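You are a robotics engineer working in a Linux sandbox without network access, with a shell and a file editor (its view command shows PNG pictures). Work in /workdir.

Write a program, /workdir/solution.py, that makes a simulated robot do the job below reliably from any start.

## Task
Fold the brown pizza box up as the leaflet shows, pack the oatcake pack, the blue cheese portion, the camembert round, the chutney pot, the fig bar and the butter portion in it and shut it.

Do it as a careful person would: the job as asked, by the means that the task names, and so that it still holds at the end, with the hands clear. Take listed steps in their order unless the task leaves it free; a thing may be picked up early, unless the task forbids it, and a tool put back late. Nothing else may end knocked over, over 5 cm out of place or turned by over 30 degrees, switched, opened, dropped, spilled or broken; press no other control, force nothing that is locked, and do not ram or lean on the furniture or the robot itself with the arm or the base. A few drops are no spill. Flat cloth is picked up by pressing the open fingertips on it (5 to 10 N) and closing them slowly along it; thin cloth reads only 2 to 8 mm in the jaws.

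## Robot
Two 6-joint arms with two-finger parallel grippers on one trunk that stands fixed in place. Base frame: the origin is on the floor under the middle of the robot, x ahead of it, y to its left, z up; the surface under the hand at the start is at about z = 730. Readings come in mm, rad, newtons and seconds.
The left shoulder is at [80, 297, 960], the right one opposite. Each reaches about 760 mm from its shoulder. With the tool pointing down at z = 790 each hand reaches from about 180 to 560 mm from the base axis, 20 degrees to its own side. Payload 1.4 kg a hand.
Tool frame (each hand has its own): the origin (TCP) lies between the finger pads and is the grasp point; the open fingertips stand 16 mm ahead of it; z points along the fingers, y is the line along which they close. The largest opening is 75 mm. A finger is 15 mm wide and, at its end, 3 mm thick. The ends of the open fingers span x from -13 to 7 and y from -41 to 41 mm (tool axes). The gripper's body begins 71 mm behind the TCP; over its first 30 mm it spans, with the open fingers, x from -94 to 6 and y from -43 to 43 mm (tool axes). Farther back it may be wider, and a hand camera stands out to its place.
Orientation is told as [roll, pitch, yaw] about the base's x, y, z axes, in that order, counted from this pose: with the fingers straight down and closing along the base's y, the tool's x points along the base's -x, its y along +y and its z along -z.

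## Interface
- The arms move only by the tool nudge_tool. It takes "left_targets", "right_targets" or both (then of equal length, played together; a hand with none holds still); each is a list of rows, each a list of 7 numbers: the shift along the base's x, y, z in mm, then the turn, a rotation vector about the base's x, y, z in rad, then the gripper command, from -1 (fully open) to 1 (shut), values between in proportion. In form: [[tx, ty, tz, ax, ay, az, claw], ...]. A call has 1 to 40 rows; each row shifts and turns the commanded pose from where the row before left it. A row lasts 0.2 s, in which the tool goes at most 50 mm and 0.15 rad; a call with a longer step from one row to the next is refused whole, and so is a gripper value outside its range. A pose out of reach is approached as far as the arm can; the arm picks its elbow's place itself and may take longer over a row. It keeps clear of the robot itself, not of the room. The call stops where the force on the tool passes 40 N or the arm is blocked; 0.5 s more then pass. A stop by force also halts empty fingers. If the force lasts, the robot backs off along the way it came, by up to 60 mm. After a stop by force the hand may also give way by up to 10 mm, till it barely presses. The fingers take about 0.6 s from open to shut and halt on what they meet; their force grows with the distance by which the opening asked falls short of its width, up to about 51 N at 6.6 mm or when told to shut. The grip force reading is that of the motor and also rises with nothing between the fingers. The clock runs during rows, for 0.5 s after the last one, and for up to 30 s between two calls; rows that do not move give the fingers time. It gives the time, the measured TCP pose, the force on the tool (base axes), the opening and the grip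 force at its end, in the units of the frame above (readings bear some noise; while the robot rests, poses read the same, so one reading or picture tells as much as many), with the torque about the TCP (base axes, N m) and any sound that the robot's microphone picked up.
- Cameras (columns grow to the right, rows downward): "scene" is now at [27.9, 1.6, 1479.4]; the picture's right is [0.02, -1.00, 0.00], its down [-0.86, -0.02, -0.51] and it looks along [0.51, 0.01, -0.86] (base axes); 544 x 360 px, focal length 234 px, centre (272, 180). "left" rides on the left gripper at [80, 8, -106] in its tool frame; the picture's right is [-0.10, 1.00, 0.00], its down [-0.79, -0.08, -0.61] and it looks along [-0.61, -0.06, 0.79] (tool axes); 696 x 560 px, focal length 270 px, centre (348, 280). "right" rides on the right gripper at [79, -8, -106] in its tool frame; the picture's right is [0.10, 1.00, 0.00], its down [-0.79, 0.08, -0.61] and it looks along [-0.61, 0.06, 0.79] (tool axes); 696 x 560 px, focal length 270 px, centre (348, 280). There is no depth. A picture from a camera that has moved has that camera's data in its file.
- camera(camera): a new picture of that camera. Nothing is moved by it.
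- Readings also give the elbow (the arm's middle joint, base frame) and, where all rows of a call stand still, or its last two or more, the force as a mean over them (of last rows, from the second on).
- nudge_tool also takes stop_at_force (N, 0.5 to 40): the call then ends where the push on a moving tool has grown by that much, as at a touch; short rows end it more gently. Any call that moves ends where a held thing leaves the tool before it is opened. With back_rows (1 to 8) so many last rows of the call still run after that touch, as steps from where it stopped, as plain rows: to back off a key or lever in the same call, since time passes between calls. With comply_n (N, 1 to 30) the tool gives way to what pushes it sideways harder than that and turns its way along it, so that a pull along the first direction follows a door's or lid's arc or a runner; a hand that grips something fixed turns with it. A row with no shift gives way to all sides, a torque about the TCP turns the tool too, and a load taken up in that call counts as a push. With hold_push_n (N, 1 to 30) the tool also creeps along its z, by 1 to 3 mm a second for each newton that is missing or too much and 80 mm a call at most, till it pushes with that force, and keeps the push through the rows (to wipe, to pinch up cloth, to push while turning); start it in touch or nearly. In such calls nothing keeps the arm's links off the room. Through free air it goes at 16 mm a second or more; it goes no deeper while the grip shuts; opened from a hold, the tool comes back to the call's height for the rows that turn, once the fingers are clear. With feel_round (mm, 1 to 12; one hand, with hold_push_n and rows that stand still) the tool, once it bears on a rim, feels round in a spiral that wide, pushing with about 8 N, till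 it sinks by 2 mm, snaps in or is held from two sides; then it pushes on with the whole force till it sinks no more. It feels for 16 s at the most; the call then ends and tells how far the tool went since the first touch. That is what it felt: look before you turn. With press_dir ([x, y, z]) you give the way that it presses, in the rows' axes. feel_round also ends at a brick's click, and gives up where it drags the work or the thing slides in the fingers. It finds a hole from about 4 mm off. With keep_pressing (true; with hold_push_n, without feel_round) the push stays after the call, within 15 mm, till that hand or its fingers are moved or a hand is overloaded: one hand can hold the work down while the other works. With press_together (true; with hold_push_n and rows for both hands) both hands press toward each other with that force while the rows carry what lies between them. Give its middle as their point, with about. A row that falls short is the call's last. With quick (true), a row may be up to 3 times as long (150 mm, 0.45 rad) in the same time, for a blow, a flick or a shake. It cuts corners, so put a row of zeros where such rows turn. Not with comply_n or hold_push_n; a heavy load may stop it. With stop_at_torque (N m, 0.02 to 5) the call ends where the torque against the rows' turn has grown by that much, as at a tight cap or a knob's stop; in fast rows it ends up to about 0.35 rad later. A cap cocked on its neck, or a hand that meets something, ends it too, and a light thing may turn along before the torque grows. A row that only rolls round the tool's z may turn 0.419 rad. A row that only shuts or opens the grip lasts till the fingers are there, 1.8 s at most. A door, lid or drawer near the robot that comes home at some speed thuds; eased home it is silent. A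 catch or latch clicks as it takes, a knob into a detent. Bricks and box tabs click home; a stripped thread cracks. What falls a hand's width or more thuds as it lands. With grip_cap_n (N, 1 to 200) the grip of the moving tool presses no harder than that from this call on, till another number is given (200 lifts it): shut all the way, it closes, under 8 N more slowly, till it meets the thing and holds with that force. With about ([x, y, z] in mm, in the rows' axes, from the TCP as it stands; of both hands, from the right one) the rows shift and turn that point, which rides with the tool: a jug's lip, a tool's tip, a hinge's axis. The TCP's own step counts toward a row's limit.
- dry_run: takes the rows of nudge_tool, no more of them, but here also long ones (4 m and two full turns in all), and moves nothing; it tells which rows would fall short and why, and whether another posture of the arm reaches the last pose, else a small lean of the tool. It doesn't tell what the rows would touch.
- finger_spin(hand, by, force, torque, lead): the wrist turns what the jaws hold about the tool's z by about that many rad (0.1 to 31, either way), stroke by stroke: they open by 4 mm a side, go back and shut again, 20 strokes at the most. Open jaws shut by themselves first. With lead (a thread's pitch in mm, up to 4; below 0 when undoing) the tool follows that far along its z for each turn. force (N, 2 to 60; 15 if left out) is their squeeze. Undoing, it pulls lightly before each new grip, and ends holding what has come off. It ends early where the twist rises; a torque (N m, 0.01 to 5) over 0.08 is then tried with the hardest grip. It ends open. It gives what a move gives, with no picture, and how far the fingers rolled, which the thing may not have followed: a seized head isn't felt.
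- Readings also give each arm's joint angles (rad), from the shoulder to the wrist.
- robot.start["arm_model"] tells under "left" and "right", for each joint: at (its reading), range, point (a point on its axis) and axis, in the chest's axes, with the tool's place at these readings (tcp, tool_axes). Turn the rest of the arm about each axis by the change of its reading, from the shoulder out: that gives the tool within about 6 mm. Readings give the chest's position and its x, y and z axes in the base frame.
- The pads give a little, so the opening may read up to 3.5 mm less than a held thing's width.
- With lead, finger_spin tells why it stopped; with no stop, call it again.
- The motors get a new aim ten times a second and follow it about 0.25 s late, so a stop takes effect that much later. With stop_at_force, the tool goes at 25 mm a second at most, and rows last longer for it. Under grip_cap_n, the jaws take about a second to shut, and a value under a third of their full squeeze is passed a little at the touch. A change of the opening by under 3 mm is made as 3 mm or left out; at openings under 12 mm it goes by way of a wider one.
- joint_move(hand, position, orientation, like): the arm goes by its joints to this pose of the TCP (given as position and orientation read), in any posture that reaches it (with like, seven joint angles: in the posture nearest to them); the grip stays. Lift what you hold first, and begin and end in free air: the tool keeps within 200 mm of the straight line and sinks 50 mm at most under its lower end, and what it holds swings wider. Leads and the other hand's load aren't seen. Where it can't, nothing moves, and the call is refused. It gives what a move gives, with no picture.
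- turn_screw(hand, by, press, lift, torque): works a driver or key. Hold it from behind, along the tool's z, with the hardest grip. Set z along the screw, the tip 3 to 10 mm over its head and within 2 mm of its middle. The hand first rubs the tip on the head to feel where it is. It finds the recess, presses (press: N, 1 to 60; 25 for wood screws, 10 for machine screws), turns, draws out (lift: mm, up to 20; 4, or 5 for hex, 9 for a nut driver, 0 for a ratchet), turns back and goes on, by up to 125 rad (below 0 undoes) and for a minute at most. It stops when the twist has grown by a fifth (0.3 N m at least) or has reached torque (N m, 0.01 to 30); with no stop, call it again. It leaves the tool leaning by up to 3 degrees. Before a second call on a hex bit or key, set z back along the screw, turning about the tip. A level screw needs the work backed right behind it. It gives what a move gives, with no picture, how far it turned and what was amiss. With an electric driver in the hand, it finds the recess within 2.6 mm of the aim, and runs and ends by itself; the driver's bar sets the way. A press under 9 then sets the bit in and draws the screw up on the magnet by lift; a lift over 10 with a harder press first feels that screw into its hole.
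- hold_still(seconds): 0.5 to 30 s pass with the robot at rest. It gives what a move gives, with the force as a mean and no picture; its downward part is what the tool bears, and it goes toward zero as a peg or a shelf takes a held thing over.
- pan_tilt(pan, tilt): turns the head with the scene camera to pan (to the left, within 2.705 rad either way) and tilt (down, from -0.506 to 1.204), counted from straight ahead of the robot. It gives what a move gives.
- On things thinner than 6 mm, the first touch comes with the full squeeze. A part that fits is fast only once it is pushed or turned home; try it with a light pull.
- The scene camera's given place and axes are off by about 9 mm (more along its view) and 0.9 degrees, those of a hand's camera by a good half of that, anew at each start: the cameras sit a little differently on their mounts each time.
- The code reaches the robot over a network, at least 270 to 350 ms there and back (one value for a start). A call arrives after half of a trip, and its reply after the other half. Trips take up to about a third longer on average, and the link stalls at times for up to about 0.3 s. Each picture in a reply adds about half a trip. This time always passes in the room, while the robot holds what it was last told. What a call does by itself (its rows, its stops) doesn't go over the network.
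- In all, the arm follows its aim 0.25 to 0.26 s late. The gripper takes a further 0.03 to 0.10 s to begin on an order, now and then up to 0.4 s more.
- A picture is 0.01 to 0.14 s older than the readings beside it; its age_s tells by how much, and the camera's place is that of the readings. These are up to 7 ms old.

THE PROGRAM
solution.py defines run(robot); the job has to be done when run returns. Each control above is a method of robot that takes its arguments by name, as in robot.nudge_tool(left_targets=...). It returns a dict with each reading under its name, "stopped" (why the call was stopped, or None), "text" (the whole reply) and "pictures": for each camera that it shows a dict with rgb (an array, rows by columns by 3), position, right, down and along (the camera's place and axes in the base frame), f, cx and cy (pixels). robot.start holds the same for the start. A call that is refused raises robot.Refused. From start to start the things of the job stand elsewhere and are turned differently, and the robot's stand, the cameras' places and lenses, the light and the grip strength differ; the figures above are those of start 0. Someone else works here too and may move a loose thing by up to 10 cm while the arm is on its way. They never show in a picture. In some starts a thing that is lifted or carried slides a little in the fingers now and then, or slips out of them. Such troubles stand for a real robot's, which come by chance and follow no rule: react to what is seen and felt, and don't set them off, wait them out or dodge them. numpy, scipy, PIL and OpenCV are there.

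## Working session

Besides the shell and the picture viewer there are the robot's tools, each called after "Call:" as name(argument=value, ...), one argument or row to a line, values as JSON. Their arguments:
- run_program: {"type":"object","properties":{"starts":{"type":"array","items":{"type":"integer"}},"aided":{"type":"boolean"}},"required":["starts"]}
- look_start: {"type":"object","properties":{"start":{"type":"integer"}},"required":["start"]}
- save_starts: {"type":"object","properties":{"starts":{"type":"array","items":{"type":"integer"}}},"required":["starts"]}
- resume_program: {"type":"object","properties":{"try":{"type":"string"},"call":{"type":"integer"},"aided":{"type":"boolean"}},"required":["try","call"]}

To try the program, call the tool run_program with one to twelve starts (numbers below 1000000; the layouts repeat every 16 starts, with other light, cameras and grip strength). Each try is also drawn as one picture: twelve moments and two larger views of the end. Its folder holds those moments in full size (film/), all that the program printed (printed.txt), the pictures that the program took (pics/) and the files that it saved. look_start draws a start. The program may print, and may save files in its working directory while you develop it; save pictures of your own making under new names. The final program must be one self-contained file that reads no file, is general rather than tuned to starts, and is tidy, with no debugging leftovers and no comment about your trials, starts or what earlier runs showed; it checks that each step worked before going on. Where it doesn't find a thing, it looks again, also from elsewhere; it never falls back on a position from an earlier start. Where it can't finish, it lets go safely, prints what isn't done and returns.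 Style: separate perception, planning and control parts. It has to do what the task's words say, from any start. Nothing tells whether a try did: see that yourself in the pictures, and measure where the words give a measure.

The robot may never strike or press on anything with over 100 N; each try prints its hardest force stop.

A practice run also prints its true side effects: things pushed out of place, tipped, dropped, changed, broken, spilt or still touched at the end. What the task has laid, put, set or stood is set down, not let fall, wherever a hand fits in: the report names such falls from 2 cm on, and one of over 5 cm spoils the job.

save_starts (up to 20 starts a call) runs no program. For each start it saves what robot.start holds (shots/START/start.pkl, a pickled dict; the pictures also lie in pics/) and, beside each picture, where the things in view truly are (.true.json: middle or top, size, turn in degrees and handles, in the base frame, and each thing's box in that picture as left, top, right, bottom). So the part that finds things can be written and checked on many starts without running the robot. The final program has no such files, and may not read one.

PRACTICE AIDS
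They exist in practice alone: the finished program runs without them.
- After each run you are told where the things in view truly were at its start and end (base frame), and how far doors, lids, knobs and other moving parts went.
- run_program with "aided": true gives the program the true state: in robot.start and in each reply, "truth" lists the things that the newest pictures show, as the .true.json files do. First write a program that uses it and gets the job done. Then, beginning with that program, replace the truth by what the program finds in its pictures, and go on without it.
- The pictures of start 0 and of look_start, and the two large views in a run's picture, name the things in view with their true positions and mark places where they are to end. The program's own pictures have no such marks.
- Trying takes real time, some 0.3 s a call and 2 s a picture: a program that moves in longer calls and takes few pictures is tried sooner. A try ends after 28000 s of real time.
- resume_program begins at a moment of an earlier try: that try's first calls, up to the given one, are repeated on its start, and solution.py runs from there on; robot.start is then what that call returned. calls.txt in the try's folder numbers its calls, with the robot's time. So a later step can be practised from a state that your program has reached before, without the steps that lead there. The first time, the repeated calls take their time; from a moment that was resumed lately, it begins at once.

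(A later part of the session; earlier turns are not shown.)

```bash
cd /workdir; cat src/b_see.py
```

```text
# ==================================================================================== perception

def edge_samples(spacing=12.0):
    """Points along all cut edges and creases of the blank."""
    rows = []
    for index, panel in enumerate(PANELS.values()):
        corners = panel.outline
        winding = np.sign(cross(corners, np.roll(corners, -1, 0))[:, 2].sum())
        for k, (a, b) in enumerate(zip(corners, np.roll(corners, -1, 0))):
            count, along = int(round(norm(b - a) / spacing)), unit(b - a)
            for t in (np.arange(count) + 0.5) / max(count, 1):
                point, crease = a + (b - a) * t, k == len(corners) - 1
                joined = any(child.parent == panel.name and abs((point - child.hinge) @ child.out) < 0.7
                             and abs(along @ child.out) < 0.1 for child in PANELS.values())
                if panel.parent and not joined:
                    rows.append([index, crease, *point, *along, *(winding * cross(along, UP))])
    rows = np.array(rows)
    return rows[:, 0].astype(int), rows[:, 1] > 0, rows[:, 2:5], rows[:, 5:8], rows[:, 8:11]


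EDGE_PANEL, EDGE_IS_CREASE, EDGE_POINT, EDGE_ALONG, EDGE_OUT = edge_samples()
HULLS = [cv2.convexHull(p.outline[:, :2].astype('f4'))[:, 0] for p in PANELS.values()]


class Camera:
    def __init__(self, picture, position, axes):
        self.f, self.centre = picture['f'], np.array([picture['cx'], picture['cy']]) - 0.5
        self.position, self.axes = position, axes

    def project(self, points):
        local = (points - self.position) @ self.axes
        depth = np.maximum(local[..., 2:], 1e-3)
        return self.centre + self.f * local[..., :2] / depth, depth[..., 0]

    def on_plane(self, pixels, height):
        rays = np.concatenate([(pixels - self.centre) / self.f, np.ones_like(pixels[..., :1])], -1) @ self.axes.T
        return self.position + rays * (height - self.position[2]) / np.minimum(rays[..., 2:], -1e-3)


class Shot:
    """A hand camera's picture, with the arm's state and a mask of what the robot doesn't cover."""

    def __init__(self, picture, name, arm, read, joints, width, other_spheres):
        self.picture, self.name, self.joints = picture, name, joints
        self.rgb = np.asarray(picture['rgb'])
        smooth = cv2.GaussianBlur(self.rgb.astype('f4'), (0, 0), 0.8)
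        self.grey = cv2.GaussianBlur(np.log(self.rgb.astype('f4').mean(2) + 6), (0, 0), 0.7)
        self.hsv = cv2.cvtColor(smooth / 255, cv2.COLOR_RGB2HSV)
        self.colours = np.log(smooth + 12)
        self.colours -= 0.6 * self.colours.mean(2, keepdims=True)
        p, R = arm.pose(read)
        axes = Rotation.from_matrix(np.array([picture[k] for k in ('right', 'down', 'along')]).T).as_matrix()
        self.mount, self.mount_axes = R.T @ (picture['position'] - p), R.T @ axes
        self.width, self.other_spheres = width, other_spheres
        self.clear = None

    def mask_robot(self, camera, tool):
        covered = np.zeros(self.grey.shape, 'u1')
        parts = [[(x, y, z) for x in (-94, 10) for y in (-56, 56) for z in (-66, -135)]]
        for s in (-1, 1):
            parts.append([(x, s * (self.width / 2 + y), z) for z, low, thick in ((16, -6, 3), (-15, -30, 10), (-65, -94, 32))
                          for x in (low, 7) for y in (0, thick)])
        for part in parts:
            pixels, _ = camera.project(tool[0] + np.array(part) @ tool[1].T)
            cv2.fillConvexPoly(covered, cv2.convexHull(np.clip(pixels, -5e3, 5e3).astype('i4')), 1)
        for (u, v), depth, radius in zip(*camera.project(self.other_spheres[:, :3]), self.other_spheres[:, 3]):
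            if depth > 40 and max(abs(u), abs(v)) < 5e3:
                cv2.circle(covered, (int(u), int(v)), int(1.2 * radius * camera.f / depth), 1, -1)
        self.clear = cv2.erode(1 - covered, np.ones((15, 15)), borderValue=0).astype('f4')


def lookup(image, pixels):
    flat = np.clip(pixels, -9, 5e3).astype('f4').reshape(len(pixels), -1, 2)
    values = cv2.remap(image, flat, None, cv2.INTER_LINEAR, borderMode=cv2.BORDER_REPLICATE)
    return values.reshape(pixels.shape[:-1] + image.shape[2:])


def spots_around(centre, reach, step=5.0):
    offsets = np.arange(-reach, reach + step / 2, step)
    return np.array([(centre[0] + x, centre[1] + y) for x in offsets for y in offsets])


def fingertip_offset(shot, camera, finger):
    """How many pixels a dark fingertip shows off its place for a camera in the tool frame, and how clearly."""
    outline = np.array([(-32, 0.7, -15), (-8, 0.7, 16), (5, 1.2, 16), (5, 3.2, 16), (5, 5.7, 0), (5, 8.7, -15)])
    corners = camera.project((outline + [0, shot.width / 2, 0]) * [1, finger, 1])[0]
    sides, offset = np.diff(corners, axis=0), np.zeros(2)
    points = (corners[:-1] + sides * np.linspace(0.1, 0.9, 7)[:, None, None]).reshape(-1, 2)
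    normals = np.tile(sides[:, ::-1] * [finger, -finger] / norm(sides, axis=1)[:, None], (7, 1))
    for reach, step in ((30, 1), (1, 0.2)):
        offsets = spots_around(offset, reach, step)
        inner, outer = (lookup(shot.grey, points + offsets[:, None] + k * normals) for k in (-1.5, 1.5))
        contrast = np.maximum(outer - inner, 0)
        scores = (contrast / (contrast + 0.5)).mean(1)
        offset = offsets[scores.argmax()]
    return offset, scores.max()


def hidden_by_box(points, eye, turns, shifts, own=-1, ignore=()):
    """Which points have a panel between them and the eye."""
    hidden = np.zeros(len(points), bool)
    for k, hull in enumerate(HULLS):
        if NAMES[k] not in ignore:
            local, start = (points - shifts[k]) @ turns[k], (eye - shifts[k]) @ turns[k]
            height = (local[:, 2] - CARD / 2) * np.sign(start[2] - CARD / 2)
            share = (CARD / 2 - start[2]) / np.where(height < 0, local[:, 2] - start[2], 1)
            crossing = start[:2] + (local[:, :2] - start[:2]) * share[:, None]
            sides, offsets = np.roll(hull, -1, 0) - hull, crossing[:, None] - hull
            inside = (sides[:, 0] * offsets[..., 1] - sides[:, 1] * offsets[..., 0]) / norm(sides, axis=1) > 0.3
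            hidden |= (height < -1) & inside.all(1) & (own != k)
    return hidden


class Edges:
    """The box's edges as a camera would see them, and the traces of edges in the picture across each."""

    def __init__(self, camera, place, angles, ignore=(), only=None):
        self.camera = camera
        self.turns, self.shifts = turns, shifts = panel_poses(place, angles)
        R, angle = turns[EDGE_PANEL], np.asarray(angles)[EDGE_PANEL]
        middle, along, out = (np.einsum('nij,nj->ni', R, v) for v in (EDGE_POINT, EDGE_ALONG, EDGE_OUT))
        middle += shifts[EDGE_PANEL]
        sight = camera.position - middle
        face = np.sign((sight * R[:, :, 2]).sum(1))
        inset = EDGE_IS_CREASE * (face > 0) * CARD / 2 * np.tan(rad(np.clip(angle, 0, 120) / 2))
        points = middle + R[:, :, 2] * (face * CARD / 2)[:, None] - out * inset[:, None]
        wanted = np.array([n not in ignore and (only is None or rides_on(n, only)) for n in NAMES])[EDGE_PANEL]
        lifted = points + R[:, :, 2] * face[:, None] * 0.5 - out * EDGE_IS_CREASE[:, None]
        keep = wanted & (camera.project(points)[1] > 25)
        keep[keep] = ~hidden_by_box(lifted[keep], camera.position, turns, shifts, EDGE_PANEL[keep], ignore)
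        self.panel, self.points, self.along = EDGE_PANEL[keep], points[keep], along[keep]
        self.soft = (EDGE_IS_CREASE & (angle < 14))[keep]
        self.pixels, self.depth = camera.project(self.points)
        self.stroke = camera.project(self.points + self.along)[0] - self.pixels
        across = camera.project(self.points + out[keep])[0] - self.pixels
        self.normal = self.stroke[:, ::-1] * [1, -1] / (norm(self.stroke, axis=1)[:, None] + 1e-9)
        scale = (across * self.normal).sum(1)
        self.normal *= np.where(scale < 0, -1, 1)[:, None]
        self.step = np.where(self.soft, np.clip(0.55 * abs(scale), 0.45, 1.5), 0.6)
        cut_face_seen = (sight * out).sum(1) > 0.25 * norm(sight, axis=1)
        self.darkens = (cut_face_seen & ~EDGE_IS_CREASE)[keep]
        self.telling = (np.minimum(abs((sight * R[:, :, 2]).sum(1)) / norm(sight, axis=1) / 0.2, 1) * ~EDGE_IS_CREASE)[keep]

    def trace(self, shot, reach):
        """Peaks of edge strength (0 to 1) within `reach` steps to either side of each sample."""
        offsets = np.arange(-reach - 16, reach + 17)
        line = self.pixels[:, None] + self.normal[:, None] * (self.step[:, None] * offsets)[..., None]
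        length = norm(self.stroke, axis=1, keepdims=True) + 1e-9
        taps = (self.stroke * np.clip(6 * length, 3, 14) / length)[:, None] * np.linspace(-1, 1, 9)[:, None]
        profile = lookup(shot.grey, line[:, :, None] + taps[:, None]).mean(2)
        clear = lookup(shot.clear, line) > 0.5
        slope = gaussian_filter1d(profile, 1.7, order=1) * 6
        sharp = abs(slope) - 0.7 * abs(gaussian_filter1d(profile, 8, order=1)) * 6
        sharp *= np.where(self.darkens[:, None] & (slope > 0), 0.25, 1)
        valley = gaussian_filter1d(profile, 8) - gaussian_filter1d(profile, 3.2)
        valley -= 2.5 * abs(gaussian_filter1d(profile, 6, order=1))
        strength = np.where(self.soft[:, None], valley / 0.012, sharp / 0.05)
        peak = (strength > np.roll(strength, 1, 1)) & (strength >= np.roll(strength, -1, 1)) & (strength > 0) & clear
        self.peaks = (peak * strength ** 2 / (1 + strength ** 2))[:, 16:-16]
        self.clear = clear[:, 16:-16]
        return self

    def support(self, blur):
        """For each sample and offset: how much edge lies near, and where its middle is."""
        offsets = np.arange(self.peaks.shape[1]) - self.peaks.shape[1] // 2
        weight, moment = (gaussian_filter1d(v, blur, mode='constant') * blur * 2.5 for v in (self.peaks, self.peaks * offsets))
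        return weight, moment / (weight + 1e-9)

    def gradient(self):
        """How many steps each sample moves across itself for a twist (turn, shift) of its panel."""
        camera = self.camera
        slant = ((self.pixels - camera.centre) * self.normal).sum(1, keepdims=True)
        push = np.c_[camera.f * self.normal, -slant] @ camera.axes.T / (self.depth * self.step)[:, None]
        return np.c_[cross(self.points, push), push]


def evidence(weight, clear):
    """Log odds that a sample lies on an edge of the box."""
    return np.log(0.35 + 2.6 * np.minimum(weight, 1)) * clear


def twists(points, axes):
    return np.c_[axes, cross(points, axes)]


class Belief:
    """Gaussian estimate of the arms' errors, the box's place and its creases.

    For each arm: joint offsets (6) and gains (6), tilt and shift of its foot (6), turn and shift of its
    camera (6). JITTER is the error of a single picture's camera pose."""

    ARM = {'right': slice(0, 24), 'left': slice(24, 48)}
    PLACE, ANGLES, JITTER = slice(48, 51), slice(51, 51 + len(NAMES)), slice(-6, None)

    def __init__(self, arms):
        self.arms = arms
        self.jitter = np.array([rad(0.15)] * 3 + [0.5] * 3)
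        self.cov = np.diag(np.r_[np.ones(51), np.full(len(NAMES), 1e-3), self.jitter] ** 2)
        self.mean = np.zeros(len(self.cov))
        for name, where in self.ARM.items():
            arm = arms[name]
            p, _, points, axes = arm.chain(arm.solve(arm.middle, DOWN_POSE))
            root = np.diag(np.r_[rad([0.9] * 3 + [2.6] * 3), [0.009] * 6, rad([0.3, 0.5, 0.3]), [3.5] * 3, [rad(0.4)] * 3, [4.5] * 3])
            root[15:18, :6] = -cross(axes, p - points).T @ root[:6, :6]
            self.cov[where, where] = root @ root.T
            self.mean[where][13] = rad(-0.8)
        self.random, self.mount_checks = np.random.default_rng(0), dict.fromkeys(arms, 0)

    place = property(lambda self: self.mean[self.PLACE])
    angles = property(lambda self: self.mean[self.ANGLES])

    def true_arm(self, name, mean=None):
        """The arm as it truly stands, with the offsets and gains of its joints."""
        errors = (self.mean if mean is None else mean)[self.ARM[name]]
        return self.arms[name].moved(errors[12:15], errors[15:18]), errors[:6].copy(), errors[6:12].copy()

    def angle(self, name):
        return self.angles[NAMES.index(name)]

    def reset(self, where, values, spread):
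        self.mean[where] = values
        self.cov[where, :] = self.cov[:, where] = 0
        index = np.arange(len(self.mean))[where]
        self.cov[index, index] = np.square(spread)

    def set_angle(self, name, value, spread):
        self.reset(self.ANGLES.start + NAMES.index(name), value, spread)

    def loosen(self, shift, yaw):
        """The box may have moved by about this much."""
        self.cov[self.PLACE, self.PLACE] += np.diag([shift, shift, yaw]) ** 2

    def camera(self, shot, mean=None):
        """The camera's estimated pose, the tool's, and the twists of the camera by the state's parts."""
        mean = self.mean if mean is None else mean
        mount = mean[self.ARM[shot.name]][18:] + mean[self.JITTER]
        arm, offsets, gains = self.true_arm(shot.name, mean)
        swing = shot.joints - arm.home
        p, R, points, axes = arm.chain(shot.joints + offsets + gains * swing)
        camera = Camera(shot.picture, p + R @ (shot.mount + mount[3:]), R @ spin(mount[:3]) @ shot.mount_axes)
        joints, still = twists(points, axes), np.zeros((3, 3))
        moves = np.r_[joints, joints * swing[:, None], twists(arm.middle, np.eye(3)), np.c_[still, np.eye(3)],
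                      twists(camera.position, R.T), np.c_[still, R.T]]
        return camera, (p, R), moves

    def check_mount(self, shot):
        """Learn how a camera sits on its hand from where its first pictures show the open fingertips."""
        def camera(mount):
            return Camera(shot.picture, shot.mount + mount[3:], spin(mount[:3]) @ shot.mount_axes)

        if shot.width < 55 or self.mount_checks[shot.name] >= 6:
            return
        where = np.arange(len(self.mean))[self.ARM[shot.name]][18:]
        for finger in (-1, 1):
            mount, tip, J = self.mean[where], tip_offset(finger, shot.width) + 5 * EX, np.zeros((2, len(self.mean)))
            offset, quality = fingertip_offset(shot, camera(mount), finger)
            pixels = np.array([camera(mount + step).project(tip)[0] for step in np.eye(7, 6, -1) * 1e-4])
            J[:, where] = (pixels[1:] - pixels[0]).T / 1e-4
            weight = np.linalg.inv(J @ self.cov @ J.T + 3 * np.eye(2))
            if quality > 0.45 and offset @ weight @ offset < 16:
                gain = self.cov @ J.T @ weight
                self.mean, self.cov = self.mean + gain @ offset, self.cov - gain @ J @ self.cov
                self.mount_checks[shot.name] += 1

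    def jacobian(self, shot, edges, mean):
        gradient, moves = edges.gradient(), self.camera(shot, mean)[2]
        J = np.zeros((len(gradient), len(mean)))
        J[:, self.ARM[shot.name]] = -gradient @ moves.T
        J[:, self.JITTER] = -gradient @ moves[18:].T
        J[:, self.PLACE] = np.c_[gradient[:, 3:5], gradient @ rad(twists(edges.shifts[:1], UP[None])[0])]
        hinges, axes = (np.einsum('nij,nj->ni', edges.turns, [getattr(p, k) for p in PANELS.values()]) for k in ('hinge', 'axis'))
        creases = gradient @ rad(twists(hinges + edges.shifts, axes)).T * RIDES[edges.panel]
        J[:, self.ANGLES.start + 1:self.ANGLES.stop] = creases[:, 1:]
        return J

    def match(self, shot, mean, spread, tries, ignore=()):
        """Slide the edge model onto the picture from many starting points around `mean`.

        `spread` scales their scatter. Gives the best one's score, state and covariance, and the share of
        the edges in view that were found."""
        edges = Edges(self.camera(shot, mean)[0], mean[self.PLACE], mean[self.ANGLES], ignore)
        if len(edges.points) < 10:
            return -np.inf, mean, self.cov, 0.0
        root = np.linalg.cholesky(self.cov + 1e-12 * np.eye(len(mean)))
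        J = self.jacobian(shot, edges, mean) @ root
        inside = (abs(edges.pixels - edges.camera.centre) < edges.camera.centre + 20).all(1)
        basis = np.linalg.svd(J * inside[:, None], full_matrices=False)[2][:12]
        A, prior = J @ basis.T, np.linalg.solve(root, self.mean - mean)
        width = np.median(norm(A[inside], axis=1)) * spread if inside.any() else 0
        reach = int(np.clip(4 * width, 14, 130))
        edges.trace(shot, reach)
        states = self.random.normal(size=(tries, len(basis))) * spread * (np.arange(tries) > 0)[:, None]
        rows, outer = np.arange(len(A)), (A[:, :, None] * A[:, None]).reshape(len(A), -1)
        for blur in np.repeat([b for b in (12, 7, 4) if b < 0.6 * width] + [2.5, 1.7], 3):
            weight, middle = edges.support(blur)
            index = np.clip(np.rint(states @ A.T).astype(int) + reach, 0, 2 * reach)
            trust = weight[rows, index] / (weight[rows, index] + 0.25) / (blur + 1) ** 2 * inside
            information = (trust @ outer).reshape(tries, len(basis), -1) + np.eye(len(basis))
            states = np.linalg.solve(information, ((trust * middle[rows, index]) @ A + basis @ prior)[..., None])[..., 0]
        index = np.clip(np.rint(states @ A.T).astype(int) + reach, 0, 2 * reach)
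        scores = evidence(weight[rows, index], edges.clear[rows, index]).sum(1) - ((states - basis @ prior) ** 2).sum(1)
        best = scores.argmax()
        state = prior + basis.T @ (states[best] - basis @ prior)
        cov = root @ (np.eye(len(mean)) + basis.T @ (np.linalg.inv(information[best]) - np.eye(len(basis))) @ basis) @ root.T
        seen = edges.clear[rows, index[best]]
        found = (weight[rows, index[best]][seen] > 0.3).sum() / max(seen.sum(), 25)
        return scores[best], mean + root @ state, cov, found

    def settle(self, shot, mean, spread=1.2, tries=150, ignore=()):
        for k in range(3):
            score, mean, cov, found = self.match(shot, mean, spread * (1, 0.25, 0)[k], (tries, 20, 1)[k], ignore)
        return score, mean, cov, found

    def accept(self, score, mean, cov, found):
        if found < 0.55 or score < 8:
            return False
        self.mean, self.cov = mean, cov
        self.reset(self.JITTER, 0, self.jitter)
        for arm in self.ARM.values():
            self.cov[arm, arm] += np.diag([rad(0.02)] * 6 + [0] * 9 + [0.1] * 3 + [0] * 6) ** 2
        return True

    def rough_places(self, shot, xs, ys, yaws, ignore, count=4):
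        """The likeliest places of the box on a grid, by the picture's edges of each direction."""
        maps = []
        for heading in np.arange(12) * 15:
            u, v = np.meshgrid(np.arange(-9, 10), np.arange(-9, 10))
            along, across = u * cos(heading) + v * sin(heading), v * cos(heading) - u * sin(heading)
            bell = np.exp(-along ** 2 / 40 - across ** 2 / 4.5)
            kernels = (bell * across, bell * (across ** 2 - (bell * across ** 2).sum() / bell.sum()))
            step, valley = (cv2.filter2D(shot.grey, -1, (2 * k / abs(k).sum()).astype('f4')) for k in kernels)
            for strength in (abs(step) / 0.05, np.maximum(valley - 0.5 * abs(step), 0) / 0.02):
                near = cv2.dilate(strength ** 2 / (1 + strength ** 2) * shot.clear, np.ones((9, 9)))
                maps.append((near - cv2.GaussianBlur(near, (0, 0), 16)) * shot.clear)
        maps, camera, results = np.array(maps), self.camera(shot)[0], []
        shifts = np.array([(x, y, 0) for x in xs for y in ys])
        for yaw in yaws:
            edges = Edges(camera, (xs.mean(), ys.mean(), yaw), self.angles, ignore)
            points = edges.points[::2] + (shifts - shifts.mean(0))[:, None]
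            pixels = camera.project(points)[0]
            stroke = camera.project(points + edges.along[::2])[0] - pixels
            layer = np.rint(deg(np.arctan2(stroke[..., 1], stroke[..., 0])) / 15).astype(int) % 12 * 2 + edges.soft[::2]
            u, v = np.clip(pixels, 0, np.array(shot.grey.shape[::-1]) - 1).astype(int).T
            results.append(np.c_[shifts[:, :2], np.full(len(shifts), yaw), maps[layer.T, v, u].sum(0)])
        results, places = np.concatenate(results), []
        for _ in range(count):
            places.append(results[results[:, 3].argmax(), :3])
            results = results[(abs(results[:, :3] - places[-1]) > (20, 20, 7)).any(1)]
        return places

    def find(self, shot, xs, ys, yaws, doubtful=()):
        """Search a wide area for the box; tells whether it was found."""
        shot.mask_robot(*self.camera(shot)[:2])
        results, mean, cov, ignore = [], self.mean, self.cov, riders(doubtful)
        for place in self.rough_places(shot, xs, ys, yaws, ignore):
            self.mean, self.cov = mean.copy(), cov.copy()
            self.reset(self.PLACE, place, (25, 25, 5))
            results.append(self.settle(shot, self.mean, 0.6, 400, ignore))
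        self.mean, self.cov = mean, cov
        return self.accept(*max(results, key=lambda r: r[0]))

    def scan(self, shot, mean, name, angles):
        """The angle at which a panel's cut edges fit the picture best, and their evidence; a view edge on counts little."""
        camera, scores = self.camera(shot, mean)[0], []
        for angle in angles:
            trial = mean[self.ANGLES].copy()
            trial[NAMES.index(name)] = angle
            edges = Edges(camera, mean[self.PLACE], trial, only=name)
            scores.append(edges.telling @ evidence(edges.trace(shot, 8).support(3.0)[0][:, 8], edges.clear[:, 8]) if len(edges.points) else 0)
        return angles[np.argmax(scores)], max(scores)

    def track(self, shot, unknown=None, doubtful=()):
        """Update from a picture; tells whether the box was recognised.

        `unknown` maps panels to the range in which their angle is sought; `doubtful` ones are left out."""
        shot.mask_robot(*self.camera(shot)[:2])
        ignore, cov = riders([*(unknown or {}), *doubtful]), self.cov.copy()
        fit = self.settle(shot, self.mean, ignore=ignore)
        if fit[3] < 0.72:
            self.loosen(20, 5)
            wider = self.settle(shot, self.mean, 1.0, 600, ignore)
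            if wider[0] > fit[0] + 8:
                fit = wider
            else:
                self.cov = cov
        if unknown and fit[3] > 0.45:
            mean = fit[1]
            for name, (low, high) in unknown.items():
                angle, _ = self.scan(shot, mean, name, np.linspace(low, high, 47))
                self.set_angle(name, angle, 4)
                mean[self.ANGLES.start + NAMES.index(name)] = angle
            fit = self.settle(shot, mean, 0.1, 20, riders(doubtful))
        return self.accept(*fit)
```

```bash
cd /workdir; cat src/a_geom.py; cat dev.py; cat x1.py; cat mk.sh mb.sh fk.sh; cat fake2.py; cat rp.py; cat /tmp/ed.py
```

```text
"""Fold the pizza box, pack the six foods in it and shut it.

Parts: geometry (arms and box), perception (pictures to estimates), control (estimates to rows for
the arms) and planning (the leaflet's steps, each one checked before the next).
Units are mm, N and degrees, except for joint angles and rotation vectors (rad).
"""
import copy
import re
from contextlib import suppress
from types import SimpleNamespace

import cv2
import numpy as np
from scipy.ndimage import gaussian_filter1d, uniform_filter1d
from scipy.optimize import linear_sum_assignment
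from scipy.spatial.transform import Rotation

# ====================================================================================== geometry

TABLE = 730.0
EX, EY, UP = np.eye(3)
DOWN_POSE = np.diag([-1.0, 1.0, -1.0])
JOINTS = [0, 1, 3, 4, 5, 6]
rad, deg, norm = np.radians, np.degrees, np.linalg.norm


def sin(angle):
    return np.sin(rad(angle))


def cos(angle):
    return np.cos(rad(angle))


def unit(v):
    return np.asarray(v, float) / max(norm(v), 1e-9)


def cross(a, b):
    return np.stack([a[..., 1] * b[..., 2] - a[..., 2] * b[..., 1],
                     a[..., 2] * b[..., 0] - a[..., 0] * b[..., 2],
                     a[..., 0] * b[..., 1] - a[..., 1] * b[..., 0]], -1)


def spin(vector):
    """Rotation matrix of a rotation vector."""
    return cv2.Rodrigues(np.asarray(vector, float))[0]


def turn(axis, angle):
    return spin(unit(axis) * rad(angle))


def turn_between(start, end):
    return cv2.Rodrigues(end @ start.T)[0][:, 0]


def tool_axes(along, closing):
    """Tool orientation with the fingers pointing `along` and closing along `closing`."""
    z = unit(along)
    y = unit(closing - z * (closing @ z))
    return np.c_[cross(y, z), y, z]


def upright(yaw):
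    """Fingers straight down; the hand's camera looks toward the heading `yaw`."""
    return turn(UP, yaw) @ DOWN_POSE


def tip_offset(finger, width):
    """A fingertip in the tool frame: finger is -1 or 1, or 0 for the middle between both."""
    return np.array([0, finger * width / 2, 16.0])


class Arm:
    """Kinematics of one arm, from the model that the robot gives."""

    def __init__(self, start, name):
        model, chest = start['arm_model'][name], np.array(start['chest position'])
        self.home = np.array(model['at'])[JOINTS]
        self.low, self.high = np.array(model['range'])[JOINTS].T
        self.points = np.array(model['point'])[JOINTS] + chest
        self.axes = np.array([unit(a) for a in np.array(model['axis'])[JOINTS]])
        self.tcp = np.array(model['tcp']) + chest
        self.tool = Rotation.from_matrix(np.array(model['tool_axes']).T).as_matrix()
        self.middle = np.array([400, 280 * np.sign(self.points[0, 1]), 860.0])

    def moved(self, tilt, shift):
        """The same arm, tilted about the middle of its work space and shifted."""
        arm, R = copy.copy(self), spin(tilt)
        arm.points, arm.tcp = ((p - self.middle) @ R.T + self.middle + shift for p in (self.points, self.tcp))
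        arm.axes, arm.tool = self.axes @ R.T, R @ self.tool
        return arm

    def chain(self, q):
        """TCP position and orientation, and a point and the axis of each joint."""
        R, shift, points, axes = np.eye(3), np.zeros(3), np.empty((6, 3)), np.empty((6, 3))
        for i, (point, axis) in enumerate(zip(self.points, self.axes)):
            points[i], axes[i] = R @ point + shift, R @ axis
            R = R @ spin(axis * (q[i] - self.home[i]))
            shift = points[i] - R @ point
        return R @ self.tcp + shift, R @ self.tool, points, axes

    def pose(self, q):
        return self.chain(q)[:2]

    def follow(self, p, R, q, margin=0.0):
        """Joint angles near q for the pose, and how far they fall short of it."""
        scale = np.array([1, 1, 1, 150, 150, 150.0])
        before = np.inf
        for _ in range(30):
            at, facing, points, axes = self.chain(q)
            error = np.r_[p - at, turn_between(facing, R)] * scale
            if norm(error) < 0.02 or abs(norm(error) / before - 1) < 0.005:
                break
            before = norm(error)
            J = np.vstack([cross(axes, at - points).T, axes.T]) * scale[:, None]
            step = np.linalg.solve(J.T @ J + 25 * np.eye(6), J.T @ error)
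            q = np.clip(q + step * min(1, 0.4 / abs(step).max()), self.low + margin, self.high - margin)
        return q, norm(error)

    def solve(self, p, R, margin=0.0):
        """Joint angles for the pose, or None."""
        bearing = np.arctan2(*(p + R @ [-44, 0, -130] - self.points[0])[1::-1])
        heading = np.arctan2(-R[1, 0] - R[0, 1], R[1, 1] - R[0, 0])
        roll = (bearing - heading + np.pi) % (2 * np.pi) - np.pi
        side = np.sign(self.axes[0, 2])
        q, short = self.follow(p, R, np.array([side * bearing, 0.8, 1.4, 0.8, 1.57, side * np.clip(roll, -2, 2)]), margin)
        return q if short < 0.1 else None

    def gravity(self, q):
        """Joint torques from the arm's own weight, N m."""
        p, R, points, axes = self.chain(q)
        centres = np.array([(points[1] + points[2]) / 2, (points[2] + points[3]) / 2,
                            (points[3] + points[4]) / 2, points[5], p + R @ [-30, 0, -80]])
        weights = 9.81e-3 * np.array([1.4, 1.0, 0.45, 0.4, 0.75]) * (np.arange(2, 7) > np.arange(6)[:, None])
        levers = cross(centres - points[:, None], -UP) * axes[:, None]
        return (levers.sum(2) * weights).sum(1)

    def spheres(self, q, width):
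        """The arm and gripper as spheres: rows of x, y, z, radius."""
        p, R, points, axes = self.chain(q)
        along = np.linspace(0, 1, 7)[:, None]
        wrist = points[5] + axes[5] * ((points[4] - points[5]) @ axes[5])
        motor = unit(points[4] - wrist)
        links = np.r_[points[1] + (points[2] - points[1]) * along, points[2] + (points[3] - points[2]) * along,
                      [wrist, wrist + 45 * motor, (wrist + points[3]) / 2 + 40 * motor]]
        hand = [(-44, 0, -125, 34), (-44, 0, -90, 34), (92, 0, -118, 24), (45, 0, -130, 14), (0, 0, -135, 14)]
        for s in (-1, 1):
            hand += [(-70, 35 * s, -87, 25), (-15, 35 * s, -87, 25)]
            hand += [(x, s * (width / 2 + y), z, r) for x, y, z, r in
                     ((0, 0, 8, 9), (-8, 2, -12, 16), (-20, 5, -40, 26), (-60, 12, -60, 20), (-15, 12, -60, 20))]
        hand = np.array(hand)
        return np.r_[np.c_[links, [45] * 14 + [38] * 3], np.c_[p + hand[:, :3] @ R.T, hand[:, 3]]]


# The blank, flat, in the box frame: origin under the middle of the base, Y toward the front wall,
# X away from the robot. A panel's outline begins and ends on its crease.
CARD = 3.0


def mirrored(half):
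    return half + [(-x, y) for x, y in half[::-1]]


def blank_panels():
    panels = {
        'base': (None, mirrored([(94, -99.2), (94, 99)])),
        'front': ('base', mirrored([(95.3, 99), (95.3, 148)])),
        'rim': ('front', mirrored([(91.5, 148), (91.5, 154.8)])),
        'inner': ('rim', mirrored([(91.3, 154.8), (88.5, 201.5), (69, 201.5), (69, 204.3), (35, 204.3), (35, 201.5)])),
        'back': ('base', mirrored([(94.5, -99.2), (94.5, -148.2)])),
        'lid': ('back', mirrored([(89.6, -148.2), (89.6, -336.5)])),
        'flap': ('lid', mirrored([(85, -336.5), (72.5, -378)]))}
    halves = {
        'side': ('base', [(94, -95.9), (143.2, -95.9), (143.2, 95.4), (94, 95.4)]),
        'front ear': ('side', [(97.5, 95.4), (97.5, 155.3), (131.5, 155.3), (141.5, 134.5), (141.5, 95.4)]),
        'back ear': ('side', [(97.5, -95.9), (97.5, -153.5), (131, -153.5), (141.5, -133), (141.5, -95.9)]),
        'wing': ('lid', [(89.6, -154.5), (99, -157), (110.5, -167), (122, -182), (131, -199), (131, -315), (89.6, -330)])}
    for where, sign in (('near ', -1), ('far ', 1)):
        for name, (parent, outline) in halves.items():
            panels[where + name] = (where + parent if parent == 'side' else parent, [(sign * x, y) for x, y in outline])
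    return panels


class Panel:
    def __init__(self, name, parent, outline):
        self.name, self.parent = name, parent
        self.outline = np.c_[outline, np.full(len(outline), CARD / 2)]
        self.hinge = (self.outline[0] + self.outline[-1]) / 2
        self.out = cross(unit(self.outline[0] - self.outline[-1]), UP)
        self.out *= np.sign(self.out @ (self.outline.mean(0) - self.hinge))
        self.axis = cross(self.out, UP)
        self.length = ((self.outline - self.hinge) @ self.out).max()


PANELS = {name: Panel(name, *data) for name, data in blank_panels().items()}
NAMES = list(PANELS)


def rides_on(name, other):
    return name is not None and (name == other or rides_on(PANELS[name].parent, other))


def riders(panels):
    return [name for name in NAMES if any(rides_on(name, other) for other in panels)]


RIDES = np.array([[rides_on(a, b) for b in NAMES] for a in NAMES])


def panel_poses(place, angles):
    """Rotation and shift of each panel, for the box's place (x, y, yaw) and its crease angles."""
    turns, shifts = [turn(UP, place[2])], [np.array([place[0], place[1], TABLE])]
    for panel, angle in zip(list(PANELS.values())[1:], angles[1:]):
        parent = NAMES.index(panel.parent)
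        turns.append(turns[parent] @ turn(panel.axis, angle))
        shifts.append(shifts[parent] + (turns[parent] - turns[-1]) @ panel.hinge)
    return np.array(turns), np.array(shifts)


# ------------------------------------------------------------------ development harness (not part of the program)
import os, pickle, time, functools, traceback
TN={'right side':'near side','left side':'far side','right front ear':'near front ear','left front ear':'far front ear','right back ear':'near back ear','left back ear':'far back ear','front wall':'front','wall top':'rim','inner wall':'inner','back wall':'back','lid':'lid','lid flap':'flap','right lid wing':'near wing','left lid wing':'far wing'}
SH={n:''.join(w[0] for w in n.split()).upper() if ' ' in n else n for n in NAMES}
ints=lambda v:' '.join(f'{x:.0f}' for x in v)
class Dev:
    def __init__(s,robot):
        s.robot=robot; s.start=robot.start; s.Refused=robot.Refused; s.n=0; s.t=0; s.A={n:0. for n in NAMES}; s.shown=dict(s.A); s.box=None; s.live=set(); s.tilt=0; s.T={}; s.f=open('log.txt','w'); s.shots=[]; s.points={}; s.bench=None; s.note(robot.start); s.fits=[]
    def log(s,*a): print(*a,file=s.f,flush=True)
    def note(s,r):
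        s.t=r.get('time_s',s.t)
        if r.get('truth'): s.live={TN.get(t['name'].replace('brown pizza box ','')) for t in r['truth']}
        for t in r.get('truth') or []:
            n=t['name'].replace('brown pizza box ',''); s.T[t['name']]=t
            if n in TN: s.A[TN[n]]=t['now']
            if t['name']=='brown pizza box': s.box=np.r_[t['centre'][:2],t['yaw']%360-180]; s.tilt=t['tilt']
    def truth(s):
        if s.box is None: return ''
        ch=[n for n in NAMES if abs(s.A[n]-s.shown[n])>1.9]; s.shown.update({n:s.A[n] for n in ch})
        return '| '+' '.join(f'{SH[n]}={s.A[n]:.0f}' for n in ch)+f' [{ints(s.box)}{" t%d"%s.tilt if s.tilt else ""}]'
    def __getattr__(s,k):
        def call(**kw):
            s.n+=1
            try: r=getattr(s.robot,k)(**kw)
            except s.Refused as e: s.log('  REFUSED',k,e); raise
            s.note(r); s.last=(k,kw)
            if r.get('stopped'): s.log('  STOP',s.n,r['stopped'][:130])
            for key,v in r.items():
                if key not in('stopped','text','time_s','chest position','chest axes','head pan, tilt','truth','pictures','arm_model','taken') and not key.startswith(('left_','right_')) and 'joints allow' not in key and not key.startswith('stop'): s.log('  EXTRA',s.n,key,str(v)[:110])
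            return r
        return call
def felt(h):
    p,R,P,A=h.arm.chain(h.q); J=cross(A,h.tip(h.aim.finger)[0]-P)/1000; w=1/(FRICTION*STIFFNESS)
    return np.linalg.lstsq(J*w[:,None],STIFFNESS*(h.aim.plain+h.aim.lead*.5-h.read_joints)*w,rcond=None)[0]
def wrap(cls,name,before=None,after=None):
    f=getattr(cls,name)
    @functools.wraps(f)
    def g(self,*a,**k):
        if before: before(self,*a,**k)
        try: r=f(self,*a,**k)
        except Interrupted as e:
            if not hasattr(e,'said'): e.said=1; D.log('  INTERRUPTED',name,str(e)[:60],[f'{t.name}:{t.lineno}' for t in traceback.extract_tb(e.__traceback__) if t.name!='g'][-4:])
            raise
        if after: after(self,r,*a,**k)
        return r
    setattr(cls,name,g)
def on_take(b,r,reply):
    k,kw=D.last; F=D.bench.frame; out=[]
    for h in b.hands:
        if h.name+'_targets' in kw or k=='hold_still' and h.aim.squeeze:
            (t,R),(g,Rg)=h.tip(h.aim.finger),h.aimed_tip(h.aim.finger)
            out.append(f"{h.name[0].upper()}({ints(F.local(t))}) e({ints((t-g)@F.R)}) r({ints(deg(turn_between(Rg,R))@F.R)}) f({ints(felt(h)@F.R)}) w{h.width:.0f} g{h.grip:.0f}")
    D.log(f'  {D.n} {D.t:.0f}s',*out,D.truth())
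def on_shoot(b,shot,hand,*a):
    B=D.bench.belief; d={k:v for k,v in shot.__dict__.items() if k in('name','joints','mount','mount_axes','width','other_spheres')}
    d.update(n=D.n,pic={k:v for k,v in shot.picture.items() if k!='rgb'},mean=B.mean.copy(),cov=B.cov.astype('f4'),doubts=dict(D.bench.doubts),box=D.box,A=dict(D.A),read=hand.read_joints,foods={f.name:D.T.get(f.name) for f in D.bench.foods}); D.shots.append(d)
def on_accept(B,ok,score,mean,cov,found):
    e='' if D.box is None else f'err({ints(mean[B.PLACE]-D.box)}) '+' '.join(f'{SH[n]}{a-D.A[n]:+.0f}' for n,a in zip(NAMES,mean[B.ANGLES]) if abs(a-D.A[n])>3.5 and n in D.live and n not in riders(D.bench.doubts))
    D.shots[-1].update(after=mean.copy(),ok=ok,score=score,found=found)
    D.log(f'  {D.n} look{len(D.shots)-1} {D.shots[-1]["name"][0]} {"ok" if ok else "REJECT"} {found:.2f}/{score:.0f} ({ints(mean[B.PLACE])})',e,D.truth())
def on_seek(f,r,shot,camera,spots):
    t=D.T.get(f.name); e='' if t is None or r[0] is None else ints(np.r_[r[0][:2]-t['centre'][:2],0 if f.round else (r[0][2]-t['yaw'])%180-90])
    D.log(f'    {f.name[:7]} {r[1]:.2f} at({"" if r[0] is None else ints(r[0])}) err({e})')
def snapshot():
    b=D.bench; keep=lambda o,skip:{k:v for k,v in o.__dict__.items() if k not in skip}
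    return pickle.dumps(dict(belief=(b.belief.mean,b.belief.cov),checks=b.belief.mount_checks,hands=[keep(h,('arm','nominal')) for h in b.body.hands],foods=[(f.place,f.floor) for f in b.foods],site=b.site and b.site.__dict__,bench=keep(b,('body','left','right','belief','foods','site','persist')),
        folder=keep(D.folder,('bench','body','belief','left','right')),packed=[f.name for f in D.packer.packed],dev=(D.A,D.box,D.T)))
def restore(S):
    b=D.bench; S=pickle.loads(S); b.belief.mean,b.belief.cov=S['belief']; b.belief.mount_checks=S.get('checks',b.belief.mount_checks); b.__dict__.update(S['bench']); D.folder.__dict__.update(S['folder']); D.A,D.box,D.T=S['dev']
    for h,d in zip(b.body.hands,S['hands']): h.__dict__.update(d)
    b.calibrate()
    for f,(p,z) in zip(b.foods,S['foods']): f.place,f.floor=p,z
    D.packer.packed=[f for f in b.foods if f.name in S['packed']]
    if S['site']: b.site=Site(*S['site']['args']); b.site.args=S['site']['args']
def dev_run(robot,only=None,limit=1100,once=None,resume=None,patch=None,go_on=(),tries={},last=None):
    global D
    D=Dev(robot); bench=D.bench=Bench(D); folder=D.folder=Folder(bench); packer=D.packer=Packer(bench); steps=job(bench,folder,packer)
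    wrap(Body,'take',after=on_take); wrap(Body,'shoot',after=on_shoot); wrap(Belief,'accept',after=on_accept); wrap(Food,'seek',after=on_seek)
    wrap(Site,'__init__',after=lambda s,r,*a:(setattr(s,'args',a),D.log(' site',ints(a))))
    fmt=lambda a:getattr(a,'name',None) or (f'{a.food.name[:7]} {a.hand.name} L{a.lengthwise:d} p{a.pitch}' if isinstance(a,Grasp) else f'({ints(a)})' if isinstance(a,(np.ndarray,tuple)) else f'{a:.0f}' if isinstance(a,float) else str(a) if isinstance(a,(str,int)) else '')
    for cls,names in((Folder,'lift roll_up bend_over pin turn_ear sweep seat_tabs hold_front tuck_flap stand_lid_up back_stop lower_lid'),(Bench,'drag carry grip_side search free_hands'),(Packer,'take stow take_stock'),(Body,'withdraw regain')):
        for n in names.split(): wrap(cls,n,before=lambda s,*a,n=n,**k:D.log(' >',n,*map(fmt,a if n not in('sweep','lower_lid') else ())))
    wrap(Folder,'measure',after=lambda s,r,n:D.log(f' = {n} {r:.0f} (true {D.A[n]:.0f}) over {s.overfolds[n]:d}'))
    wrap(Folder,'lid_angle',after=lambda s,r:D.log(f' = lid {r:.1f} (true {D.A["back"]+D.A["lid"]-89:.1f})'))
    if patch: patch(D)
    def staged(name,step):
        def g(self=None):
            if not any(h.rows for h in bench.body.hands): D.points[D.n]=(name,snapshot())
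            if D.t>limit: raise TimeoutError
            D.log(f'# {name} n={D.n} t={D.t:.0f} cpu={time.process_time():.0f}')
            try: return step()
            except Interrupted as e:
                if not hasattr(e,'said'): D.log('  INTERRUPTED',str(e)[:60],[f'{t.name}:{t.lineno}' for t in traceback.extract_tb(e.__traceback__) if t.name!='g'][-4:])
                raise
        g.title=name; return g
    if resume:
        D.n=resume[1]; D.points={k:v for k,v in pickle.load(open(f'/workdir/runs/{resume[0]}/points.pkl','rb')).items() if k<=D.n}; name,S=D.points[D.n]; restore(S)
        steps=steps[[s[0] for s in steps].index(name):]
    if once: steps=[(n,f,1 if any(w in n for w in once) else k) for n,f,k in steps]
    steps=[(n,f,([v for w,v in tries.items() if w in n]+[k])[0]) for n,f,k in steps]
    if go_on:
        per=bench.persist
        def persist(step,k):
            ok=per(step,k)
            if not ok: D.log('  FAILED',getattr(step,'title',''))
            if not ok and any(w in getattr(step,'title','') for w in go_on): return per(bench.stand_clear,2)
            return ok
        bench.persist=persist
    if only: steps=[s for s in steps if any(w in s[0] for w in only)]
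    try:
        work(bench,[(n,staged(n,f),k) for n,f,k in steps])
        if last: last(D)
    except Exception: D.log(traceback.format_exc()); print(traceback.format_exc()[-400:])
    finally:
        D.log(f'# END n={D.n} t={D.t:.0f}',' '.join(f'{SH[n]}={a:.0f}' for n,a in D.A.items())); pickle.dump(D.shots,open('shots.pkl','wb')); pickle.dump(D.points,open('points.pkl','wb'))
def this_start():
    import re; m=re.search(r'start(\d+)',os.getcwd()); return int(m.group(1)) if m else 0
def last_looks(D):
    if D.t<1440 and D.bench.belief.angle('lid')>25:
        D.bench.belief.set_angle('lid',90,5); D.bench.belief.set_angle('back',90,3); D.bench.doubts={}
        with suppress(Interrupted): D.bench.search()
def batch(robot):
    dev_run(robot,limit=1450,tries={'roll':3,'shut':2,'raise':4},last=last_looks)
#!/bin/bash
# mk.sh 'args of dev_run' [extra files]  |  mk.sh final
cd /workdir
if [ "$1" == final ]; then cat src/*.py > solution.py; else (cat src/*.py dev.py $2; printf "def run(robot): dev_run(robot,$1)\n") > solution.py; fi
#!/bin/bash
# mb.sh : dev build that runs batch() of x1.py
cd /workdir; (cat src/*.py dev.py x1.py; echo "def run(robot): batch(robot)") > solution.py
#!/bin/bash
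cd /workdir; echo "$@" | tr ' ' '\n' | xargs -P2 -I{} sh -c 'OMP_NUM_THREADS=1 python3 fake2.py {} >/tmp/fk{}.out 2>&1'
for i in "$@"; do echo "== $i $(tail -c 200 /tmp/fk$i.out | tr '\n' ' ') $(tail -1 /tmp/fake/start$i/log.txt | cut -c1-24)"; awk '/^#/{s=$0} /^ >/{o=$0} /!!|INTERR/{k=s o $1 $2; sub(/ n=.*cpu=[0-9]*/,"",k); if(!(k in seen)){seen[k]=1; t=s; sub(/ n=.*/,"",t); print t,o,$0}}' /tmp/fake/start$i/log.txt | cut -c1-190 | head -${N:-8}; done
"""kinematic stand-in: happy path of the plan, flags unreachable poses, near collisions"""
import sys,os,pickle,numpy as np
sys.path.insert(0,'/workdir'); from lay import truth
G={}; exec(compile(open('/workdir/solution.py').read(),'solution.py','exec'),G); globals().update({k:v for k,v in G.items() if not k.startswith('__')})
EDGE={i:342 for i in(0,2,4,6,7,12,14,15,8)}
AIM={}; KEEP=[]; CUR=dict(left=None,right=None); _add=Hand.add_row
def add_row(h,q,lead=1.0): _add(h,q,lead); AIM[id(h.rows[-1])]=q; KEEP.append(h.rows[-1])
Hand.add_row=add_row
class Fake:
    class Refused(Exception): pass
    def __init__(s,i):
        s.start=pickle.load(open(f'/workdir/shots/{i}/start.pkl','rb')); s.r={k:v for k,v in s.start.items() if k!='pictures'}; s.A={h:Arm(s.start,h) for h in('left','right')}
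        s.p={h:np.array(s.r[h+'_position']) for h in s.A}; s.R={h:Rotation.from_euler('xyz',s.r[h+'_orientation']).as_matrix()@DOWN_POSE for h in s.A}; s.q={h:np.array(s.r[h+'_joint angles'])[JOINTS] for h in s.A}; s.t=0; s.said=set()
    def flag(s,k,*a):
        if (k,G['D'].n) not in s.said: s.said.add((k,G['D'].n)); G['D'].log('  !!',k,G['D'].n,*a)
    def nudge_tool(s,left_targets=None,right_targets=None,**kw):
        R={h:r for h,r in(('left',left_targets),('right',right_targets)) if r}; n=len(next(iter(R.values()))); assert 1<=n<=40 and all(len(r)==n for r in R.values()); H={h.name:h for h in G['D'].bench.body.hands}
        for k in range(n):
            for h,rows in R.items():
                r=rows[k]; assert norm(r[:3])<=50 and norm(r[3:6])<=.15 and abs(r[6])<=1
                s.p[h]=s.p[h]+r[:3]; s.R[h]=spin(r[3:6])@s.R[h]; s.q[h],e=s.A[h].follow(s.p[h],s.R[h],s.q[h]); s.r[h+'_gripper_width']=(1-r[6])*37.5
                if e>4: s.flag('SHORT',h,round(e))
                S=s.A[h].spheres(s.q[h],40)[12:]; g=(np.hypot(np.maximum(S[:,0]-135,0),np.maximum(abs(S[:,2]-845)-45,0))-S[:,3]).min()
                if g<16: s.flag('PLATE',h,round(g))
            for h in R: CUR[h]=AIM.get(id(R[h][k]),CUR[h])
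            g=clearance(*[H[h].arm.spheres(CUR[h],s.r[h+'_gripper_width']) for h in s.A]) if all(v is not None for v in CUR.values()) else 99
            if g<12: s.flag('ARMGAP',round(g))
        for h in R:
            p,Rr=s.A[h].pose(H[h].aim.plain-H[h].aim.torque/STIFFNESS)
            s.r[h+'_position']=list(p); s.r[h+'_orientation']=list(Rotation.from_matrix(Rr@DOWN_POSE).as_euler('xyz')); s.r[h+'_joint angles']=list(np.insert(s.q[h],2,0))
            if H[h].aim.squeeze: s.r[h+'_gripper_width']=H[h].aim.width
        s.t+=n*.2+.85; s.r['time_s']=s.t
        return dict(s.r,stopped=None,**({'heard':'click, click'} if kw.get('grip_cap_n')==12 else {}))
    def hold_still(s,seconds): s.t+=seconds+.3; s.r['time_s']=s.t; return dict(s.r,stopped=None)
    def joint_move(s,**k): return s.hold_still(1)
    def camera(s,camera): s.t+=.5; return dict(pictures=s.start['pictures'])
i=int(sys.argv[1]); T=truth(i); b=T['brown pizza box']
def find(B,*a):
    if not G['D'].bench.located: B.reset(B.PLACE,[*b['centre'][:2],b['yaw']%360-180],(2,2,1))
    return True
def track(B,shot,unknown=None,doubtful=()):
    if unknown and 'inner' in unknown: B.set_angle('inner',B.angle('inner'),1)
    if unknown and 'lid' in unknown: B.set_angle('lid',max(B.angle('lid'),81),1)
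    return True
def seek(f,shot,camera,spots):
    p=f.place if f in G['D'].packer.packed else np.r_[T[f.name]['centre'][:2],T[f.name]['yaw']+90]
    return p,float(norm(spots-p[:2],axis=1).min()<8)
Belief.find,Belief.track,Food.seek=find,track,seek; Shot.mask_robot=lambda *a:0; G['shows_food']=lambda *a:False; G['lower_edge']=lambda *a:(0,0.); G['table_edge']=lambda v:EDGE.get(i,242)
os.makedirs(f'/tmp/fake/start{i}',exist_ok=True); os.chdir(f'/tmp/fake/start{i}'); G['run'](Fake(i))
"""replay logged shots: from rp import *; S=shots('052_start12'); B,sh,d=load(run,k)"""
import pickle,glob,numpy as np,cv2,os
exec(''.join(open(f).read() for f in sorted(glob.glob('/workdir/src/*.py'))))
from functools import lru_cache
START=pickle.load(open('/workdir/shots/3/start.pkl','rb')); ARMS={h:Arm(START,h) for h in('left','right')}
@lru_cache(None)
def shots(run): return pickle.load(open(f'/workdir/runs/{run}/shots.pkl','rb'))
def picfile(run,k):
    d=shots(run)[k]; fs=sorted(glob.glob(f'/workdir/runs/{run}/pics/*.png')); fs=[f for f in fs if not os.path.basename(f).startswith('000')]
    return fs[k+len(fs)-len(shots(run))]
def load(run,k):
    d=shots(run)[k]; pic=dict(d['pic'],rgb=cv2.imread(picfile(run,k))[...,::-1].copy())
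    sh=Shot(pic,d['name'],ARMS[d['name']],d['read'],d['joints'],d['width'],d['other_spheres']); sh.mount,sh.mount_axes=d['mount'],d['mount_axes']
    B=Belief(ARMS); B.mean,B.cov=d['mean'].copy(),d['cov'].astype(float); B.cov=(B.cov+B.cov.T)/2+1e-9*np.eye(len(B.cov)); sh.mask_robot(*B.camera(sh)[:2]); return B,sh,d
def overlay(B,sh,mean,im=None,col=(255,0,0),ignore=()):
    im=sh.rgb.copy() if im is None else im; e=Edges(B.camera(sh,mean)[0],mean[B.PLACE],mean[B.ANGLES],ignore)
    for u,v in e.pixels:
        if abs(u)<2000 and abs(v)<2000: cv2.circle(im,(int(round(u)),int(round(v))),1,col,-1)
    return im
def sheet(ims,name,cols=2,scale=1,flip=True):
    ims=[cv2.resize(i[::-1,::-1] if flip else i,None,fx=scale,fy=scale,interpolation=cv2.INTER_AREA) for i in ims]; ims+=[0*ims[0]]*(-len(ims)%cols)
    cv2.imwrite(name,np.vstack([np.hstack(ims[i:i+cols]) for i in range(0,len(ims),cols)])[...,::-1])
import re
def sub(path,a,b,count=1):
    s=open(path).read(); assert s.count(a)>=1,(path,a[:60]); assert count!=1 or s.count(a)==1,('many',a[:60]); open(path,'w').write(s.replace(a,b))
def between(path,a,b,new):
    s=open(path).read(); i=s.index(a); j=len(s) if b is None else s.index(b,i+1); open(path,'w').write(s[:i]+new+s[j:])
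G,S,F,C,P,K=['/workdir/src/'+n for n in('a_geom.py','b_see.py','c_food.py','d_ctl.py','e_plan.py','f_pack.py')]
```

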